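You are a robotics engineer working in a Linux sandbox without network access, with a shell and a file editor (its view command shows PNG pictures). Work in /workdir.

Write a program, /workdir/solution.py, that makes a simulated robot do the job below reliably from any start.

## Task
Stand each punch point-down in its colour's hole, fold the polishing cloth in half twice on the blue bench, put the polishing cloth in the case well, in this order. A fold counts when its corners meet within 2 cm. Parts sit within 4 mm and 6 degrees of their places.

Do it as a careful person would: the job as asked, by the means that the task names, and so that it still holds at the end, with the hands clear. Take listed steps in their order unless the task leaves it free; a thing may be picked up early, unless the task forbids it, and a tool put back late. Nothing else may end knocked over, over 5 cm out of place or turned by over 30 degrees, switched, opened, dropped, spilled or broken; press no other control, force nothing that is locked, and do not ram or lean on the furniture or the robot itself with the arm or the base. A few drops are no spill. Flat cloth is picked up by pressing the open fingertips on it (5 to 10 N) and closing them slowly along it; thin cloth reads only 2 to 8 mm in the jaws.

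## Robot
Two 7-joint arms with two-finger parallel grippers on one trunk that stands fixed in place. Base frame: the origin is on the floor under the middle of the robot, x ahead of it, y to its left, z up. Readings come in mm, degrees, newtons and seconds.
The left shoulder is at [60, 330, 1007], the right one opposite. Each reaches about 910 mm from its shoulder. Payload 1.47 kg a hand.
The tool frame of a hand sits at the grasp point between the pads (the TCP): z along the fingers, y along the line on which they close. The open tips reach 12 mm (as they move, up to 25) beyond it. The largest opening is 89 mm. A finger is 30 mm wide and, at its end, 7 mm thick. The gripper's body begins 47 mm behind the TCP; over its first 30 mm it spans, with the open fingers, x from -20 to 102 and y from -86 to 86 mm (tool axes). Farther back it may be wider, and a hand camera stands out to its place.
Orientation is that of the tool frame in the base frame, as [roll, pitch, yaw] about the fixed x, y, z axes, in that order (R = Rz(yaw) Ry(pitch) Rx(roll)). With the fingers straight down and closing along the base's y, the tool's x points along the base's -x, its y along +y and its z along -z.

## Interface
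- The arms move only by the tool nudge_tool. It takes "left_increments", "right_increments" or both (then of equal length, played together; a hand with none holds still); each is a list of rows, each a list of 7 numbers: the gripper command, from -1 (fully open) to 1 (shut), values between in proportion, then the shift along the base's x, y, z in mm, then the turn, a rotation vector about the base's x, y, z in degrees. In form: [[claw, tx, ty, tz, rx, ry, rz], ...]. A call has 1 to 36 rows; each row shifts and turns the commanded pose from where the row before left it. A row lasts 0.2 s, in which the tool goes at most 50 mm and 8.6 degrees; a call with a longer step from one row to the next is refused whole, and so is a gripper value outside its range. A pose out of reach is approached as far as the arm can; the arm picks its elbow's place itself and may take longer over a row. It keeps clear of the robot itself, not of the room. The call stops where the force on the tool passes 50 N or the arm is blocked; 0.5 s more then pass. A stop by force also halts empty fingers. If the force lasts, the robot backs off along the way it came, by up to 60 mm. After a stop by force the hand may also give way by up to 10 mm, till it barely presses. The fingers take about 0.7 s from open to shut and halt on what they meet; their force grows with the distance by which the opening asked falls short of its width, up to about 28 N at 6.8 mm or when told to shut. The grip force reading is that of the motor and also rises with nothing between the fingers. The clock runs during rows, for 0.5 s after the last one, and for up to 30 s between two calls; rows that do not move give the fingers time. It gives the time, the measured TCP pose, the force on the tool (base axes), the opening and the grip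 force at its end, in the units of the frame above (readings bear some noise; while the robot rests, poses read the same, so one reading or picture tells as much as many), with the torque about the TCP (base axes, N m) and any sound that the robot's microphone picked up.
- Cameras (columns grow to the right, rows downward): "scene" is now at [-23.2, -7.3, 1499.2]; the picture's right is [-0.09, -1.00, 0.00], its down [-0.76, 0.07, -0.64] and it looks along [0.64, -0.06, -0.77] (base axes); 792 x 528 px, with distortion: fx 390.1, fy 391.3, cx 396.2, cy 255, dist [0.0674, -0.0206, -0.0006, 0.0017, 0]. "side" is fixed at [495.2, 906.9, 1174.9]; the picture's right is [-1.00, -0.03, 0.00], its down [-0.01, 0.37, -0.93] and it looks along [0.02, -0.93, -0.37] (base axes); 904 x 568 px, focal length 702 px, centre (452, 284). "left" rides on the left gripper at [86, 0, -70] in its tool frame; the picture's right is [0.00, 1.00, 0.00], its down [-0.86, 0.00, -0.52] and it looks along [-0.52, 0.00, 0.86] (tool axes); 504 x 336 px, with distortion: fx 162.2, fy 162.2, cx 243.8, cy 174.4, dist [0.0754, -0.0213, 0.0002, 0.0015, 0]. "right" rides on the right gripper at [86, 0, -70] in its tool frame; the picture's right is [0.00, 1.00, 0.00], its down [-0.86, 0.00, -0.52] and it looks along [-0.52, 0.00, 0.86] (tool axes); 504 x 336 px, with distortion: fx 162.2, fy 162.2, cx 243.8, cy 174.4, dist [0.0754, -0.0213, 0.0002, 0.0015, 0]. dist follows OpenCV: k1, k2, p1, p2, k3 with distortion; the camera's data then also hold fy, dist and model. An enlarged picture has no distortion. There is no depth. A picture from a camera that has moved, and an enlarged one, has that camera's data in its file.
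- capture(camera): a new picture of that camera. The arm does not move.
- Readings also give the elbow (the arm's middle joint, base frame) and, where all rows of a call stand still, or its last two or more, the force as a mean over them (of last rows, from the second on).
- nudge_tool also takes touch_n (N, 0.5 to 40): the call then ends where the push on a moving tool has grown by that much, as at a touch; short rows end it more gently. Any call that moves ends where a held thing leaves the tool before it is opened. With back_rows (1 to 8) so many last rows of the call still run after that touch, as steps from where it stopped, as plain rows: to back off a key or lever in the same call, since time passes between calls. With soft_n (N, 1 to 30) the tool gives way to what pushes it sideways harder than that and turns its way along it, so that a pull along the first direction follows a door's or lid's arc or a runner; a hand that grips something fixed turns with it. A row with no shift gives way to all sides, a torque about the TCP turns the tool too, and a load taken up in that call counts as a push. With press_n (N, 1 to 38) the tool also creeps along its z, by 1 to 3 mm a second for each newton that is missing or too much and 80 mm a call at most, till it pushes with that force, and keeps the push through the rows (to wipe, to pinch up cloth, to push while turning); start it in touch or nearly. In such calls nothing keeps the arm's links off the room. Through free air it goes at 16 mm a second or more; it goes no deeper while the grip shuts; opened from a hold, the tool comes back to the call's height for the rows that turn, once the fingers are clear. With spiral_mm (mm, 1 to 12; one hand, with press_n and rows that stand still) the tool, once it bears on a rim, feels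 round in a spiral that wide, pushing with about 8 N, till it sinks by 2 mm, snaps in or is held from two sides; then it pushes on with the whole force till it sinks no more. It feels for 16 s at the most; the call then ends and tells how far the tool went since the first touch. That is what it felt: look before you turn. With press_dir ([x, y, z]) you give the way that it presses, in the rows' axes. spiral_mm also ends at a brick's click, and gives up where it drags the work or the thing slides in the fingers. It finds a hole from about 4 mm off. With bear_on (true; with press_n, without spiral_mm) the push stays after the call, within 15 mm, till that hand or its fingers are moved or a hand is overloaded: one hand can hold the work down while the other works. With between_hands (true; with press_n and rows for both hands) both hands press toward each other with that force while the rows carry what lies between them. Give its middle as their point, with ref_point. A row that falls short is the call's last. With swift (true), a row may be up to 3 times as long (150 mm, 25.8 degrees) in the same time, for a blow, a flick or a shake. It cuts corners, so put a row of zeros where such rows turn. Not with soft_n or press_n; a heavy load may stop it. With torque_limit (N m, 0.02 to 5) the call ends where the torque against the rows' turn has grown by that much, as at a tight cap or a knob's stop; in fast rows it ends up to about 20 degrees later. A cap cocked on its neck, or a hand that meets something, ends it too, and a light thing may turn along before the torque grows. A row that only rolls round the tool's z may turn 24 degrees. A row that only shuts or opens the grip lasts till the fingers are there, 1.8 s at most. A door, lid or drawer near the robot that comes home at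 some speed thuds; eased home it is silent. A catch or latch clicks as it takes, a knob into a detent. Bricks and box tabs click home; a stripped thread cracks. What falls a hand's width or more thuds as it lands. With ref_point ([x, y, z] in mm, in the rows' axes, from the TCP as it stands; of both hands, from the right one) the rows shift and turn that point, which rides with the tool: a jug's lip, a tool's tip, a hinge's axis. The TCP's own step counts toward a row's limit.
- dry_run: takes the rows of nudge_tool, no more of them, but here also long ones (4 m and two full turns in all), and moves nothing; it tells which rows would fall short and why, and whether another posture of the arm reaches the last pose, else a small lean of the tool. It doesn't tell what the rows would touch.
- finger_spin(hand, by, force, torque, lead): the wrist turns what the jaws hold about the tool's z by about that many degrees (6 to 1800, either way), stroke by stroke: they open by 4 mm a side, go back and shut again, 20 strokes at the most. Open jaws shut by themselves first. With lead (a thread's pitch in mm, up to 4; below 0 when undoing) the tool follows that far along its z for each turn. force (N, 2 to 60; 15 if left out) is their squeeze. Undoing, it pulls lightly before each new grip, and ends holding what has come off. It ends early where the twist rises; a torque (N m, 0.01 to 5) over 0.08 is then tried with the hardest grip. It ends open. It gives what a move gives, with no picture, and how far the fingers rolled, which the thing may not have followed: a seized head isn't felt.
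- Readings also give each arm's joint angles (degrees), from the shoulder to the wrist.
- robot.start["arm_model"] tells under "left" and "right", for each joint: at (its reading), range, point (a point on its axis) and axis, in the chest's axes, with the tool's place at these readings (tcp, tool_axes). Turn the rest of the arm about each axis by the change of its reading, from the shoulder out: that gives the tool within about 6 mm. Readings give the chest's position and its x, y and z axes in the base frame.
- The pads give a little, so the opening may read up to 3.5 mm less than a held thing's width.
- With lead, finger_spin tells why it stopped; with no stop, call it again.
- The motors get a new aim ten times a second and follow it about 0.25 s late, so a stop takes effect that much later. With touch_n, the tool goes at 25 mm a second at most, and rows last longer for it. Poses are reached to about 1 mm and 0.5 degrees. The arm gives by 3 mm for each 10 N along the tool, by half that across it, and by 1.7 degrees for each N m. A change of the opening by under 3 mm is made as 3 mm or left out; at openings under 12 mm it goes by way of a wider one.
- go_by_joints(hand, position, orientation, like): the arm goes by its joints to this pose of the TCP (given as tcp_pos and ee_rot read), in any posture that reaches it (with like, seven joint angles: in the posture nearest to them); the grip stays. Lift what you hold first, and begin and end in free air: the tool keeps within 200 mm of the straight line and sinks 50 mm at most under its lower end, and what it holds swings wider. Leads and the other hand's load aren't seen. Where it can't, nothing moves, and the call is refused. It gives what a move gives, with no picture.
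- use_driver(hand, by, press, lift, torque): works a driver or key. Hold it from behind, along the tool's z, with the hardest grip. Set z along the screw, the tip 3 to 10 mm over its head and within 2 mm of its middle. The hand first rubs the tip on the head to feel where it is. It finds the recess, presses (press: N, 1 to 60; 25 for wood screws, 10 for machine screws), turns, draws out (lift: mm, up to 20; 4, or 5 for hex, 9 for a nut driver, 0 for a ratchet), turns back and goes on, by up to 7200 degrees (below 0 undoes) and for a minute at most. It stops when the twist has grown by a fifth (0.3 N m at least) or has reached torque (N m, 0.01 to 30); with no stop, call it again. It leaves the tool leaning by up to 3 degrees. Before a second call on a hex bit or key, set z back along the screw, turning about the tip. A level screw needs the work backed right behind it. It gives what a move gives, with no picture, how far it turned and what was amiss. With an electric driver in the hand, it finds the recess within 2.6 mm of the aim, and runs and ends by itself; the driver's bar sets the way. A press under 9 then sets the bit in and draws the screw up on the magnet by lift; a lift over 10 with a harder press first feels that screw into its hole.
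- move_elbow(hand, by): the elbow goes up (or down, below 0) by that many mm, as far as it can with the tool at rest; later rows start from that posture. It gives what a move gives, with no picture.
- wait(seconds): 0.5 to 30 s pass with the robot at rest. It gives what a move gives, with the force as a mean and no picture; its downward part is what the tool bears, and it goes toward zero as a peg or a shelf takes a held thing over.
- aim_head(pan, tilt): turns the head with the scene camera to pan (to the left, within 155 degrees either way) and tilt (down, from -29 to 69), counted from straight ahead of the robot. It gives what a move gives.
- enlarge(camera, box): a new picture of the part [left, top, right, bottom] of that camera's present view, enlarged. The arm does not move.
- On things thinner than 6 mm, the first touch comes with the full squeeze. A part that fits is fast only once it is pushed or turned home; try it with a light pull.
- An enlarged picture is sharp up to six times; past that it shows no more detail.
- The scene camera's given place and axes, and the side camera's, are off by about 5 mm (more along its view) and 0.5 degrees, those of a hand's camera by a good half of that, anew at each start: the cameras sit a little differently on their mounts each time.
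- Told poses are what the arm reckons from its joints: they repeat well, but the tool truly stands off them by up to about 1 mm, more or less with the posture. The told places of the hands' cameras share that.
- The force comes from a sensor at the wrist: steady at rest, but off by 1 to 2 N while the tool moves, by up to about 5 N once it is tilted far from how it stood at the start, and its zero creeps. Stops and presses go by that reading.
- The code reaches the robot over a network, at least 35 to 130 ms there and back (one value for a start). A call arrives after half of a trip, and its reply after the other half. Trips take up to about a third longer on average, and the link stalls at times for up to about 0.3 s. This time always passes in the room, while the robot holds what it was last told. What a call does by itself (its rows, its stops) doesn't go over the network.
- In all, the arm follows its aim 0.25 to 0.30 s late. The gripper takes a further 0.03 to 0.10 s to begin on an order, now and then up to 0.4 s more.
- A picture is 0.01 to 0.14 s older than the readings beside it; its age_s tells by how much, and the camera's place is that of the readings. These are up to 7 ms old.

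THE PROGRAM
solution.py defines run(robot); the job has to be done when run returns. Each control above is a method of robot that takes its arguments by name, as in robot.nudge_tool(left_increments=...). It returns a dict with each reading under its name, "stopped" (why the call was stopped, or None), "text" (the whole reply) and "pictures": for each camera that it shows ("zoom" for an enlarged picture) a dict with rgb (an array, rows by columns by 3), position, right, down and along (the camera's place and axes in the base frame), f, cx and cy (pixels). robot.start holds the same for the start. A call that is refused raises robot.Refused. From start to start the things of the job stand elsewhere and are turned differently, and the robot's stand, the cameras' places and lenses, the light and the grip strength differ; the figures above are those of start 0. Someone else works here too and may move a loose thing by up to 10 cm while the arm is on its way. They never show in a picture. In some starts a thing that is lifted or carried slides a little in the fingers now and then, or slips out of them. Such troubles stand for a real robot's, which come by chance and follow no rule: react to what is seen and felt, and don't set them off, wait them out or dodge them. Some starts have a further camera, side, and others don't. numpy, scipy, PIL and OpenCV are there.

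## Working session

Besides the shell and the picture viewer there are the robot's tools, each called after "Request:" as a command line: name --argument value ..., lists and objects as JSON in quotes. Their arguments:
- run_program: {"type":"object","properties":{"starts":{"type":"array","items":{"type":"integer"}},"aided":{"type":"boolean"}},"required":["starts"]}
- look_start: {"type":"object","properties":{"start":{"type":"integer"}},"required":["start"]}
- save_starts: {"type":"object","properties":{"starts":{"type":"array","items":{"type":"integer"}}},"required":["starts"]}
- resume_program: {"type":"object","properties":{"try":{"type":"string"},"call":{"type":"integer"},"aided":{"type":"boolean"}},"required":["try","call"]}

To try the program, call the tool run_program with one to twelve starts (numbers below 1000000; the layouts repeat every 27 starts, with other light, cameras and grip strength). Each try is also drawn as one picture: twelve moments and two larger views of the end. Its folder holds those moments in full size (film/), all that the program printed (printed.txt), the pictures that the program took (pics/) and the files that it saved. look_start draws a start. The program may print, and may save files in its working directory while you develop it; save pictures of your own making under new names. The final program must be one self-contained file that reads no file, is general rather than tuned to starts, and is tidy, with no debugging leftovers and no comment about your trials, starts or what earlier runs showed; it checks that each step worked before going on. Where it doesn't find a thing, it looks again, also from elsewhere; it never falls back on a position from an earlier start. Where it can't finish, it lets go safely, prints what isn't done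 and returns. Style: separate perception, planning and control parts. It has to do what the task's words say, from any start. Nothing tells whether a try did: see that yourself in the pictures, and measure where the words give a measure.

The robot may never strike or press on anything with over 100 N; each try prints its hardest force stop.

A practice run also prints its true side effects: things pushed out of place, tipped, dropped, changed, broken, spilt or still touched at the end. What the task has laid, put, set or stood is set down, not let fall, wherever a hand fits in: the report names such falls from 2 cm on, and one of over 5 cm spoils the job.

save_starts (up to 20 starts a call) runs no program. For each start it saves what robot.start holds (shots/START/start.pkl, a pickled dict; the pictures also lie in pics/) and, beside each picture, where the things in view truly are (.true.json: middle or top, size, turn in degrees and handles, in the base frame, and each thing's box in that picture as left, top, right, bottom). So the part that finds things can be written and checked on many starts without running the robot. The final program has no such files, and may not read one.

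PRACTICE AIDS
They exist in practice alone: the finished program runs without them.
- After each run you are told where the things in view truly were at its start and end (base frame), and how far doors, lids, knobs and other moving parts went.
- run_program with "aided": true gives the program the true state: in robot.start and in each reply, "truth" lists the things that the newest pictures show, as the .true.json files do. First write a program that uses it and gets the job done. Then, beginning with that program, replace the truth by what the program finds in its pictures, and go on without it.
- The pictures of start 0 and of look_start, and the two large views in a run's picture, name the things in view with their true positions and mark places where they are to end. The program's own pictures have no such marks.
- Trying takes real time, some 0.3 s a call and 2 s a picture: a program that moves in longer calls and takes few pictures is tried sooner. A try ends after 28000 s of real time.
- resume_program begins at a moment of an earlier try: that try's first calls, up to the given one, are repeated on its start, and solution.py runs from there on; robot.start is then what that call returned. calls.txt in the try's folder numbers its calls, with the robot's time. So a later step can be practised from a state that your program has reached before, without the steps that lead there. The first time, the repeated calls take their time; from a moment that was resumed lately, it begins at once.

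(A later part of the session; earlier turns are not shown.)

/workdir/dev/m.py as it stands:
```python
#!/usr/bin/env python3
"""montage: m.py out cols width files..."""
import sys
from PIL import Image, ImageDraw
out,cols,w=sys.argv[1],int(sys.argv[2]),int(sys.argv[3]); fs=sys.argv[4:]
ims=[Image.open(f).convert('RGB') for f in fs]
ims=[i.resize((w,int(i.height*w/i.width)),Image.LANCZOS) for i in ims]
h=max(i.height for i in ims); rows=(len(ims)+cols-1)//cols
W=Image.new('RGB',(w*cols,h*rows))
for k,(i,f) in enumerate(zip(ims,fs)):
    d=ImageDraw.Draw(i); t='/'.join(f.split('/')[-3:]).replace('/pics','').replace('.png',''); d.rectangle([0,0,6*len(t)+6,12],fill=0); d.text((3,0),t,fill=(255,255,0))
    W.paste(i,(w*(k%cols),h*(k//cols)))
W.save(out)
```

Request:
run_program --starts '[1,4,9]' --aided true

```text
start 1: the program ran to its end; ended at 28 s after 20 calls; force stops 0; side effects: none; picture: runs/005_start1/film.png
truly, at the start (base frame, mm): gift case middle [700.0, -64.0, 771.0], turned -178.0 degrees; white grip punch middle [533.0, -375.0, 802.0], turned -96.0 degrees; yellow grip punch middle [410.0, -361.0, 804.0], turned -96.0 degrees; orange grip punch middle [595.0, -382.0, 806.0], turned -96.0 degrees; red grip punch middle [472.0, -368.0, 808.0], turned -96.0 degrees; pink grip punch middle [626.0, -385.0, 810.0], turned -96.0 degrees; purple grip punch middle [380.0, -358.0, 812.0], turned -96.0 degrees; blue grip punch middle [503.0, -372.0, 814.0], turned -96.0 degrees; green grip punch middle [564.0, -378.0, 816.0], turned -96.0 degrees; black grip punch middle [441.0, -365.0, 818.0], turned -96.0 degrees; polishing cloth middle [505.0, 218.0, 756.0], its own corners [[506.0, 284.0, 741.0], [586.0, 242.0, 741.0],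 [605.0, 127.0, 741.0], [384.0, 217.0, 741.0]], 38% lying open; blue bench top [755.0, 50.0, 740.0], turned -90.0 degrees; case well top [699.0, -45.0, 746.0], turned -178.0 degrees; tempering block middle [503.0, -372.0, 771.0], turned -6.0 degrees
truly, at the end (base frame, mm): gift case middle [700.0, -64.0, 771.0], turned -178.0 degrees; white grip punch middle [533.0, -375.0, 802.0], turned -96.0 degrees; yellow grip punch middle [410.0, -361.0, 804.0], turned -96.0 degrees; orange grip punch middle [595.0, -382.0, 806.0], turned -96.0 degrees; red grip punch middle [472.0, -368.0, 808.0], turned -96.0 degrees; pink grip punch middle [626.0, -385.0, 810.0], turned -96.0 degrees; purple grip punch middle [380.0, -358.0, 812.0], turned -96.0 degrees; blue grip punch middle [503.0, -372.0, 814.0], turned -96.0 degrees; green grip punch middle [564.0, -378.0, 816.0], turned -96.0 degrees; black grip punch middle [441.0, -365.0, 818.0], turned -96.0 degrees; polishing cloth middle [504.0, 216.0, 755.0], its own corners [[506.0, 284.0, 741.0], [586.0, 242.0, 741.0], [599.0, 119.0, 741.0], [390.0, 220.0, 741.0]], 38% lying open; blue bench top [755.0, 50.0, 740.0], turned -90.0 degrees; case well top [699.0, -45.0, 746.0], turned -178.0 degrees; tempering block middle [503.0, -372.0, 771.0], turned -6.0 degrees
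t 6.615299463272095
above 2.8 left [413.8, 217.4, 785.0] [-179.8, 0.1, -179.6] F [0.0, 0.2, -0.2] w 39.4 0.1
STOPPED stopped in row 6 (left hand): the force on the tool changed by as much as was asked; the commanded pose now lies on the row's line, as far along as the tool got
touch 4.6 left [414.8, 217.2, 766.3] [-179.9, 0.4, -179.6] F [0.6, 0.2, 1.0] w 40.1 0.1
pinched 12.7 left [415.0, 217.7, 766.3] [179.8, 0.2, -179.3] F [-0.1, 1.8, 5.8] w 1.7 2.6
t 112.17401218414307
 14.0 left [413.2, 217.2, 847.9] [-179.7, 0.1, -179.9] F [0.1, 0.6, -0.4] w 0.7 0.1
 18.5 left [600.2, 429.1, 1198.9] [179.7, -0.1, -179.4] F [0.3, 0.0, -0.3] w 0.7 0.0
t 156.95346570014954
{'name': 'polishing cloth', 'centre': [504.0, 216.0, 755.0], 'corners': [[390.0, 220.0, 741.0], [457.0, 94.0, 756.0], [599.0, 119.0, 741.0], [510.0, 337.0, 747.0]], 'top_z': 792.0, 'own_corners': [[506.0, 284.0, 741.0], [586.0, 242.0, 741.0], [599.0, 119.0, 741.0], [390.0, 220.0, 741.0]], 'lies_open': 0.38}
{'name': 'polishing cloth', 'centre': [504.0, 216.0, 755.0], 'corners': [[390.0, 220.0, 741.0], [457.0, 94.0, 756.0], [599.0, 119.0, 741.0], [510.0, 337.0, 747.0]], 'top_z': 792.0, 'own_corners': [[506.0, 284.0, 741.0], [586.0, 242.0, 741.0], [599.0, 119.0, 741.0], [390.0, 220.0, 741.0]], 'lies_open': 0.38}
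{'name': 'polishing cloth', 'centre': [504.0, 216.0, 755.0], 'corners': [[390.0, 220.0, 741.0], [457.0, 94.0, 756.0], [599.0, 119.0, 741.0], [510.0, 337.0, 747.0]], 'top_z': 792.0, 'own_corners': [[506.0, 284.0, 741.0], [586.0, 242.0, 741.0], [599.0, 119.0, 741.0], [390.0, 220.0, 741.0]], 'lies_open': 0.38}
{'name': 'polishing cloth', 'centre': [504.0, 216.0, 755.0], 'corners': [[390.0, 220.0, 741.0], [457.0, 94.0, 756.0], [599.0, 119.0, 741.0], [510.0, 337.0, 747.0]], 'top_z': 792.0, 'own_corners': [[506.0, 284.0, 741.0], [586.0, 242.0, 741.0], [599.0, 119.0, 741.0], [390.0, 220.0, 741.0]], 'lies_open': 0.38}
t 206.09904313087463

start 4: the program ran to its end; ended at 23 s after 20 calls; force stops 0; side effects: none; picture: runs/005_start4/film.png
truly, at the start (base frame, mm): gift case middle [707.0, -45.0, 771.0], turned 172.0 degrees; white grip punch middle [610.0, -322.0, 802.0], turned -90.0 degrees; yellow grip punch middle [486.0, -323.0, 804.0], turned -90.0 degrees; orange grip punch middle [672.0, -322.0, 806.0], turned -90.0 degrees; red grip punch middle [548.0, -323.0, 808.0], turned -90.0 degrees; pink grip punch middle [703.0, -322.0, 810.0], turned -90.0 degrees; purple grip punch middle [455.0, -323.0, 812.0], turned -90.0 degrees; blue grip punch middle [579.0, -322.0, 814.0], turned -90.0 degrees; green grip punch middle [641.0, -322.0, 816.0], turned -90.0 degrees; black grip punch middle [517.0, -323.0, 818.0], turned -90.0 degrees; polishing cloth middle [552.0, 258.0, 757.0], its own corners [[582.0, 327.0, 741.0], [636.0, 254.0, 741.0], [591.0, 130.0, 741.0], [428.0, 316.0, 741.0]], 39% lying open; blue bench top [755.0, 100.0, 740.0], turned -90.0 degrees; case well top [710.0, -27.0, 746.0], turned 172.0 degrees
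truly, at the end (base frame, mm): gift case middle [707.0, -45.0, 771.0], turned 172.0 degrees; white grip punch middle [610.0, -322.0, 802.0], turned -90.0 degrees; yellow grip punch middle [486.0, -323.0, 804.0], turned -90.0 degrees; orange grip punch middle [672.0, -322.0, 806.0], turned -90.0 degrees; red grip punch middle [548.0, -323.0, 808.0], turned -90.0 degrees; pink grip punch middle [703.0, -322.0, 810.0], turned -90.0 degrees; purple grip punch middle [455.0, -323.0, 812.0], turned -90.0 degrees; blue grip punch middle [579.0, -322.0, 814.0], turned -90.0 degrees; green grip punch middle [641.0, -322.0, 816.0], turned -90.0 degrees; black grip punch middle [517.0, -323.0, 818.0], turned -90.0 degrees; polishing cloth middle [513.0, 360.0, 755.0], its own corners [[516.0, 401.0, 760.0], [603.0, 355.0, 741.0], [536.0, 390.0, 741.0], [378.0, 355.0, 741.0]], 31% lying open; blue bench top [755.0, 100.0, 740.0], turned -90.0 degrees; case well top [710.0, -27.0, 746.0], turned 172.0 degrees
t 7.594920635223389
above 3.3 left [455.4, 303.7, 785.4] [-179.9, -0.1, 155.1] F [0.1, -0.1, 0.2] w 39.7 0.1
STOPPED stopped in row 6 (left hand): the force on the tool changed by as much as was asked; the commanded pose now lies on the row's line, as far along as the tool got
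touch 5.2 left [455.5, 303.0, 765.8] [-179.9, 0.0, 155.1] F [0.1, 0.0, 1.2] w 40.0 0.1
pinched 8.2 left [456.3, 302.9, 767.8] [179.6, 0.1, 154.7] F [-0.5, 0.7, 7.5] w 2.3 26.9
t 72.28910279273987
 9.6 left [454.1, 303.1, 847.9] [-179.8, -0.2, 155.1] F [0.2, 0.0, -0.1] w 2.3 27.3
 13.5 left [575.5, 411.4, 1142.9] [-180.0, 0.0, 155.0] F [0.0, -0.1, 0.0] w 2.3 26.8
t 140.08060479164124
{'name': 'polishing cloth', 'centre': [590.0, 398.0, 959.0], 'corners': [[522.0, 422.0, 871.0], [532.0, 347.0, 841.0], [671.0, 402.0, 861.0], [643.0, 468.0, 905.0]], 'top_z': 1136.0, 'own_corners': [[578.0, 418.0, 903.0], [616.0, 365.0, 774.0], [596.0, 404.0, 862.0], [557.0, 429.0, 1103.0]], 'lies_open': 0.17}
{'name': 'polishing cloth', 'centre': [588.0, 398.0, 959.0], 'corners': [[516.0, 422.0, 872.0], [530.0, 348.0, 841.0], [669.0, 403.0, 860.0], [636.0, 468.0, 903.0]], 'top_z': 1136.0, 'own_corners': [[574.0, 415.0, 904.0], [613.0, 368.0, 773.0], [590.0, 404.0, 862.0], [557.0, 429.0, 1103.0]], 'lies_open': 0.16}
{'name': 'polishing cloth', 'centre': [517.0, 362.0, 757.0], 'corners': [[406.0, 368.0, 750.0], [480.0, 288.0, 756.0], [640.0, 385.0, 741.0], [534.0, 447.0, 760.0]], 'top_z': 810.0, 'own_corners': [[516.0, 401.0, 760.0], [603.0, 355.0, 741.0], [536.0, 390.0, 741.0], [406.0, 368.0, 750.0]], 'lies_open': 0.26}
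{'name': 'polishing cloth', 'centre': [513.0, 360.0, 755.0], 'corners': [[378.0, 355.0, 741.0], [466.0, 281.0, 766.0], [641.0, 386.0, 741.0], [517.0, 448.0, 753.0]], 'top_z': 800.0, 'own_corners': [[516.0, 401.0, 760.0], [603.0, 355.0, 741.0], [536.0, 390.0, 741.0], [378.0, 355.0, 741.0]], 'lies_open': 0.31}
t 261.4854004383087

start 9: the program ran to its end; ended at 24 s after 20 calls; force stops 0; side effects: none; picture: runs/005_start9/film.png
truly, at the start (base frame, mm): gift case middle [708.0, -91.0, 771.0], turned 104.0 degrees; white grip punch middle [627.0, -393.0, 802.0], turned -100.0 degrees; yellow grip punch middle [505.0, -373.0, 804.0], turned -100.0 degrees; orange grip punch middle [688.0, -403.0, 806.0], turned -100.0 degrees; red grip punch middle [566.0, -383.0, 808.0], turned -100.0 degrees; pink grip punch middle [719.0, -408.0, 810.0], turned -100.0 degrees; purple grip punch middle [474.0, -367.0, 812.0], turned -100.0 degrees; blue grip punch middle [597.0, -388.0, 814.0], turned -100.0 degrees; green grip punch middle [658.0, -398.0, 816.0], turned -100.0 degrees; black grip punch middle [536.0, -378.0, 818.0], turned -100.0 degrees; polishing cloth middle [548.0, 296.0, 756.0], its own corners [[582.0, 341.0, 744.0], [643.0, 271.0, 745.0], [597.0, 206.0, 741.0], [403.0, 345.0, 741.0]], 39% lying open; blue bench top [805.0, 50.0, 740.0], turned -90.0 degrees; case well top [727.0, -86.0, 746.0], turned 104.0 degrees
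truly, at the end (base frame, mm): gift case middle [708.0, -91.0, 771.0], turned 104.0 degrees; white grip punch middle [627.0, -393.0, 802.0], turned -100.0 degrees; yellow grip punch middle [505.0, -373.0, 804.0], turned -100.0 degrees; orange grip punch middle [688.0, -403.0, 806.0], turned -100.0 degrees; red grip punch middle [566.0, -383.0, 808.0], turned -100.0 degrees; pink grip punch middle [719.0, -408.0, 810.0], turned -100.0 degrees; purple grip punch middle [474.0, -367.0, 812.0], turned -100.0 degrees; blue grip punch middle [597.0, -388.0, 814.0], turned -100.0 degrees; green grip punch middle [658.0, -398.0, 816.0], turned -100.0 degrees; black grip punch middle [536.0, -378.0, 818.0], turned -100.0 degrees; polishing cloth middle [528.0, 364.0, 757.0], its own corners [[552.0, 399.0, 741.0], [627.0, 377.0, 742.0], [462.0, 356.0, 762.0], [432.0, 367.0, 741.0]], 26% lying open; blue bench top [805.0, 50.0, 740.0], turned -90.0 degrees; case well top [727.0, -86.0, 746.0], turned 104.0 degrees
t 8.920689821243286
above 3.9 left [430.8, 334.9, 785.5] [-179.9, -0.3, 161.4] F [0.0, -0.4, -0.3] w 39.5 0.1
STOPPED stopped in row 7 (left hand): the force on the tool changed by as much as was asked; the commanded pose now lies on the row's line, as far along as the tool got
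touch 5.8 left [432.3, 335.3, 765.6] [180.0, 0.1, 161.3] F [0.4, 0.6, 1.8] w 39.5 0.0
pinched 8.6 left [432.4, 335.0, 766.1] [179.7, 0.5, 161.3] F [-0.5, -1.1, 5.8] w 2.0 22.4
t 58.54036092758179
 10.1 left [430.6, 336.4, 847.3] [179.9, -0.2, 161.4] F [-0.1, 0.0, -0.3] w 2.0 23.0
 13.9 left [583.6, 421.1, 1166.3] [-180.0, -0.1, 161.1] F [0.0, 0.0, -0.5] w 2.0 23.4
t 133.06088423728943
{'name': 'polishing cloth', 'centre': [610.0, 411.0, 994.0], 'corners': [[535.0, 367.0, 916.0], [564.0, 325.0, 907.0], [678.0, 458.0, 896.0], [600.0, 500.0, 938.0]], 'top_z': 1154.0, 'own_corners': [[607.0, 434.0, 927.0], [655.0, 393.0, 815.0], [588.0, 426.0, 903.0], [570.0, 437.0, 1103.0]], 'lies_open': 0.19}
{'name': 'polishing cloth', 'centre': [610.0, 411.0, 995.0], 'corners': [[534.0, 365.0, 917.0], [563.0, 323.0, 908.0], [679.0, 456.0, 896.0], [601.0, 499.0, 938.0]], 'top_z': 1155.0, 'own_corners': [[611.0, 433.0, 927.0], [652.0, 394.0, 815.0], [592.0, 420.0, 903.0], [570.0, 437.0, 1103.0]], 'lies_open': 0.18}
{'name': 'polishing cloth', 'centre': [529.0, 366.0, 758.0], 'corners': [[427.0, 368.0, 741.0], [502.0, 280.0, 756.0], [628.0, 377.0, 742.0], [564.0, 452.0, 751.0]], 'top_z': 805.0, 'own_corners': [[552.0, 398.0, 741.0], [628.0, 377.0, 742.0], [478.0, 362.0, 759.0], [444.0, 373.0, 741.0]], 'lies_open': 0.25}
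{'name': 'polishing cloth', 'centre': [528.0, 364.0, 757.0], 'corners': [[418.0, 357.0, 741.0], [501.0, 277.0, 754.0], [634.0, 433.0, 757.0], [545.0, 454.0, 749.0]], 'top_z': 804.0, 'own_corners': [[552.0, 399.0, 741.0], [627.0, 377.0, 742.0], [462.0, 356.0, 762.0], [432.0, 367.0, 741.0]], 'lies_open': 0.26}
t 237.80800676345825
```

```bash
cd /workdir; ls runs/005_start4/pics | grep png | tr '\n' ' '; cat runs/005_start4/calls.txt | tr '\n' ';'; P=runs/005_start4/pics; dev/m.py v/a.png 3 600 $(ls $P/*.png | grep -v 000_) runs/005_start1/pics/00[1-9]_left.png
```

```text
000_left.png 000_right.png 000_scene.png 000_side.png 006_left.png 007_side.png 009_left.png 010_side.png 013_side.png 014_scene.png 017_side.png 022_side.png 023_left.png 1 2.0 s nudge_tool;2 3.3 s nudge_tool;3 5.2 s nudge_tool;4 8.2 s nudge_tool;5 8.3 s capture;6 8.3 s capture;7 9.6 s nudge_tool;8 9.6 s capture;9 9.7 s capture;10 13.5 s nudge_tool;11 13.6 s capture;12 13.6 s capture;13 14.4 s nudge_tool;14 18.4 s nudge_tool;15 18.5 s capture;16 19.3 s nudge_tool;17 20.7 s nudge_tool;18 22.7 s nudge_tool;19 22.8 s capture;20 22.8 s capture;
```

View /workdir/v/a.png

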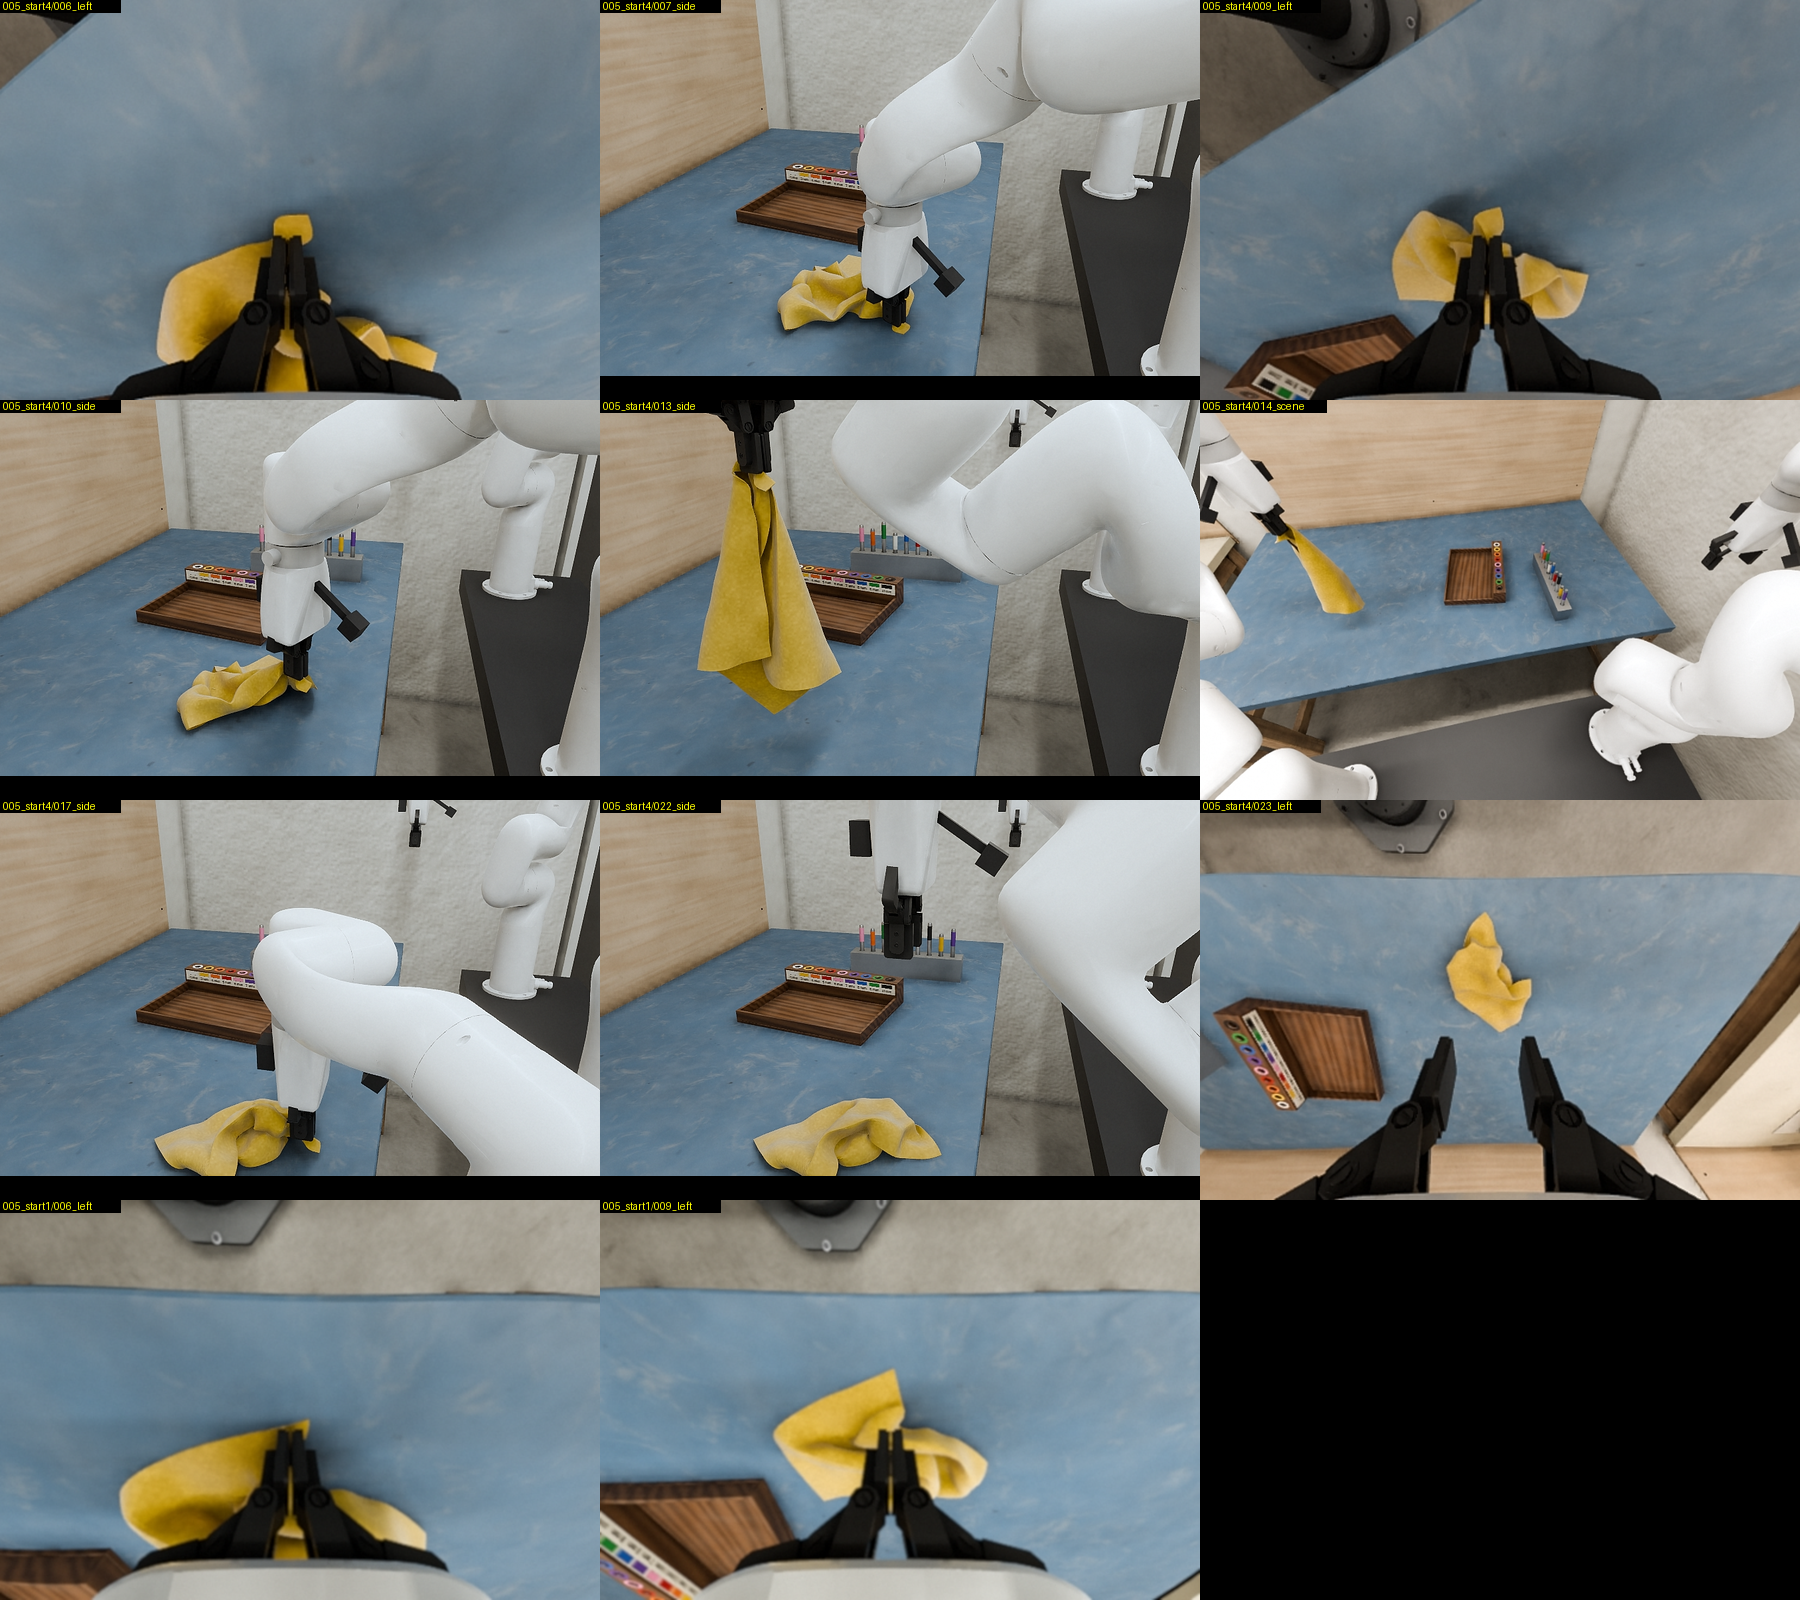

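```bash
cd /workdir; cat > dev/base.py <<'E'
import numpy as np, cv2, time, pickle, json
from scipy.spatial.transform import Rotation as Rot
SH={'left':np.array([60,330,1007.]),'right':np.array([60,-330,1007.])}
def Rz(a): return Rot.from_euler('z',a,degrees=True).as_matrix()
def rot_of(rpy): return Rot.from_euler('xyz', rpy, degrees=True).as_matrix()
def down(yaw=0.0, tilt=0.0, roll=0.0):
    """yaw: heading of tool x (camera side); tilt>0: fingers lean toward that heading; roll>0 lean toward heading+90"""
    return Rz(yaw)@Rot.from_euler('x',roll,degrees=True).as_matrix()@Rot.from_euler('y',-tilt,degrees=True).as_matrix()@np.diag([1.,-1,-1])
def project(cam,P):
    P=np.atleast_2d(P)-cam['position']
    z=P@cam['along']; x=P@cam['right']/z; y=P@cam['down']/z
    if cam.get('dist') is not None:
        k1,k2,p1,p2,k3=cam['dist']; r=x*x+y*y; g=1+k1*r+k2*r*r+k3*r**3
        x,y=x*g+2*p1*x*y+p2*(r+2*x*x), y*g+p1*(r+2*y*y)+2*p2*x*y
    return np.stack([cam['f']*x+cam['cx'],cam.get('fy',cam['f'])*y+cam['cy']],-1)
def gcmd(w): return float(np.clip(1-2*w/89.0,-1,1))
def wrap(a): return (a+180)%360-180
def azim(h,p): return np.degrees(np.arctan2(p[1]-SH[h][1],p[0]-SH[h][0]))
def heading(R):
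    return np.degrees(np.arctan2(R[0,1],-R[1,1]))
class Bot:
    def __init__(s,robot):
        s.r=robot; s.last=robot.start; s.grip={h:(gcmd(robot.start[h+'_gripper_width']) if robot.start[h+'_gripper_width']>11 else 1.0) for h in SH}
        s.t0=time.time(); s.log=[]
    def pos(s,h): return np.array(s.last[h+'_tcp_pos'],float)
    def rot(s,h): return rot_of(s.last[h+'_ee_rot'])
    def rows(s,h,way,step=45,n=None):
        """way: list of (p,R)"""
        out=[]; p0,R0=s.pos(h),s.rot(h)
        for i,(p,R) in enumerate(way):
            p=np.array(p,float); R=R0 if R is None else R
            d=p-p0; y0=heading(R0); y1=heading(R)
            a0,a1=azim(h,p0),azim(h,p)
            dy=(a1+wrap(y1-a1))-(a0+wrap(y0-a0))
            if wrap(y0-a0)>150 and 0: pass
            rest=Rot.from_matrix((Rz(-y1)@R)@(Rz(-y0)@R0).T).as_rotvec()
            k=n[i] if n else int(max(1,np.ceil(np.linalg.norm(d)/step),np.ceil(np.hypot(dy,np.degrees(np.linalg.norm(rest)))/8)))
            prev=R0
            for j in range(1,k+1):
                Rj=Rz(y0+dy*j/k)@Rot.from_rotvec(rest*j/k).as_matrix()@Rz(-y0)@R0
                out.append([s.grip[h],*map(float,d/k),*map(float,Rot.from_matrix(Rj@prev.T).as_rotvec(degrees=True))]); prev=Rj
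            p0,R0=p,R
        return out
    def nudge(s,**k):
        s.last=s.r.nudge_tool(**k); 
        if s.last['stopped'] and 'touch_n' not in k: print('STOPPED',s.last['stopped'])
        return s.last
    def play(s,rows,**k):
        n=max(map(len,rows.values()))
        for h in rows: rows[h]=rows[h]+[[rows[h][-1][0],0,0,0,0,0,0]]*(n-len(rows[h]))
        for i in range(0,n,36):
            s.nudge(**{h+'_increments':rows[h][i:i+36] for h in rows},**k)
            if s.last['stopped']: break
        return s.last
    def path(s,h,way,step=45,w=None,**k):
        if w is not None: s.grip[h]=gcmd(w)
        s.play({h:s.rows(h,way,step)},**k)
        e=np.linalg.norm(s.pos(h)-way[-1][0])
        if e>6 and 'touch_n' not in k: print('SHORT',h,np.round(way[-1][0]),s.pos(h),s.last[h+'_joint angles'])
    def go(s,h,p,R=None,step=45,w=None,**k): return s.path(h,[(p,R)],step,w,**k)
    def both(s,L,R,step=45,**k):
        n=[max(len(s.rows(h,w[:i+1],step))-(len(s.rows(h,w[:i],step))) for h,w in(('left',L),('right',R))) for i in range(len(L))]
        s.play({'left':s.rows('left',L,n=n),'right':s.rows('right',R,n=n)},**k)
        for h,w in(('left',L),('right',R)):
            if np.linalg.norm(s.pos(h)-w[-1][0])>6 and 'touch_n' not in k: print('SHORT',h,np.round(w[-1][0]),s.pos(h),s.last[h+'_joint angles'])
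    def hold(s,h,w,n=1,**k):
        s.grip[h]=gcmd(w); return s.nudge(**{h+'_increments':[[s.grip[h],0,0,0,0,0,0]]*n},**k)
    def keep(s,r,c,tag):
        s.shot=r; p=r['pictures'][c]; s.log.append(dict(tag=tag,cam=c,pic=p,truth=r.get('truth'),state={k:v for k,v in s.last.items() if k not in('pictures','truth','text','arm_model')})); return p
    def cap(s,c,tag=''): return s.keep(s.r.capture(camera=c),c,tag)
    def zoom(s,c,box,tag=''): return s.keep(s.r.enlarge(camera=c,box=[int(b) for b in box]),'zoom',tag or c)
    def view(s,c):
        """camera model now"""
        cam=dict(s.r.start['pictures'][c]) if c in s.r.start.get('pictures',{}) else dict(s.cams[c])
        if c in SH:
            R0=rot_of(s.r.start[c+'_ee_rot']); p0=np.array(s.r.start[c+'_tcp_pos']); M=s.rot(c)@R0.T
            cam['position']=s.pos(c)+M@(cam['position']-p0)
            for k in('right','down','along'): cam[k]=M@cam[k]
        return cam
    def zoom_on(s,c,P,tag=''):
        cam=s.view(c); uv=project(cam,P); H,W=cam['rgb'].shape[:2]
        lo,hi=uv.min(0),uv.max(0); mid=(lo+hi)/2; hw=min(max((hi-lo)[0]/2,(hi-lo)[1]/2*1.5),W/2); hh=hw/1.5
        mid=np.clip(mid,[hw,hh],[W-hw,H-hh]); return s.zoom(c,[mid[0]-hw,mid[1]-hh,mid[0]+hw,mid[1]+hh],tag or c)
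    def show(s,h,tag=''):
        L=s.last; print(tag,L['time_s'],'(%d)'%(time.time()-s.t0),h,L[h+'_tcp_pos'],'F',L[h+'_contact_force'],'w',L[h+'_gripper_width'],L[h+'_finger_force'])
    def save(s): pickle.dump(s.log,open('log.pkl','wb'))
def truth(rep): return {t['name']:t for t in rep['truth']}
def ring(c,r,z): return np.array([[c[0]+r*np.cos(a),c[1]+r*np.sin(a),z] for a in np.arange(8)*np.pi/4])
READY={'left':([450,450,1100],0),'right':([450,-400,1100],0)}
def ready(b):
    for h,sg in(('left',1),('right',1)):
        p,y=READY[h]; R=down(y)
        b.last=b.r.go_by_joints(hand=h,position=p,orientation=[float(a) for a in Rot.from_matrix(R).as_euler('xyz',degrees=True)],like=[0,-10,0,100,0,90,0])
E
cat > dev/e3.py <<'E'
def run(robot):
    b=Bot(robot); T=truth(robot.start)
    ready(b); print(b.last['time_s'],b.last['left_joint angles'],b.last['right_joint angles'],time.time()-b.t0)
    cl=np.array(T['polishing cloth']['centre']); case=np.array(T['gift case']['centre']); rack=np.array(T['blue grip punch']['centre'])
    ry=T['blue grip punch']['yaw']+90; cy=T['gift case']['yaw']
    row=case+Rz(cy)@[0,92,31]
    b.both([([cl[0]-20,cl[1],1040],down(0,20))],[([rack[0]-60,rack[1],1010],down(ry,30))])
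    b.zoom_on('left',ring(cl,150,741),'cloth_top'); b.zoom_on('scene',ring(cl,150,741),'cloth_scene')
    b.cap('right','rack0')
    b.both([([450,450,1100],down(0))],[([rack[0]-60,rack[1]+10,990],down(wrap(ry-90),0))])
    b.cap('right','rack1'); b.cap('scene','all')
    b.go('right',[row[0]-60,row[1]-20,1000],down(azim('right',row),35))
    b.cap('right','case')
    print(b.last['time_s'],b.last['right_joint angles'],time.time()-b.t0)
    b.save()
E
cat dev/base.py dev/e3.py > solution.py
```

```text
(no output)
```

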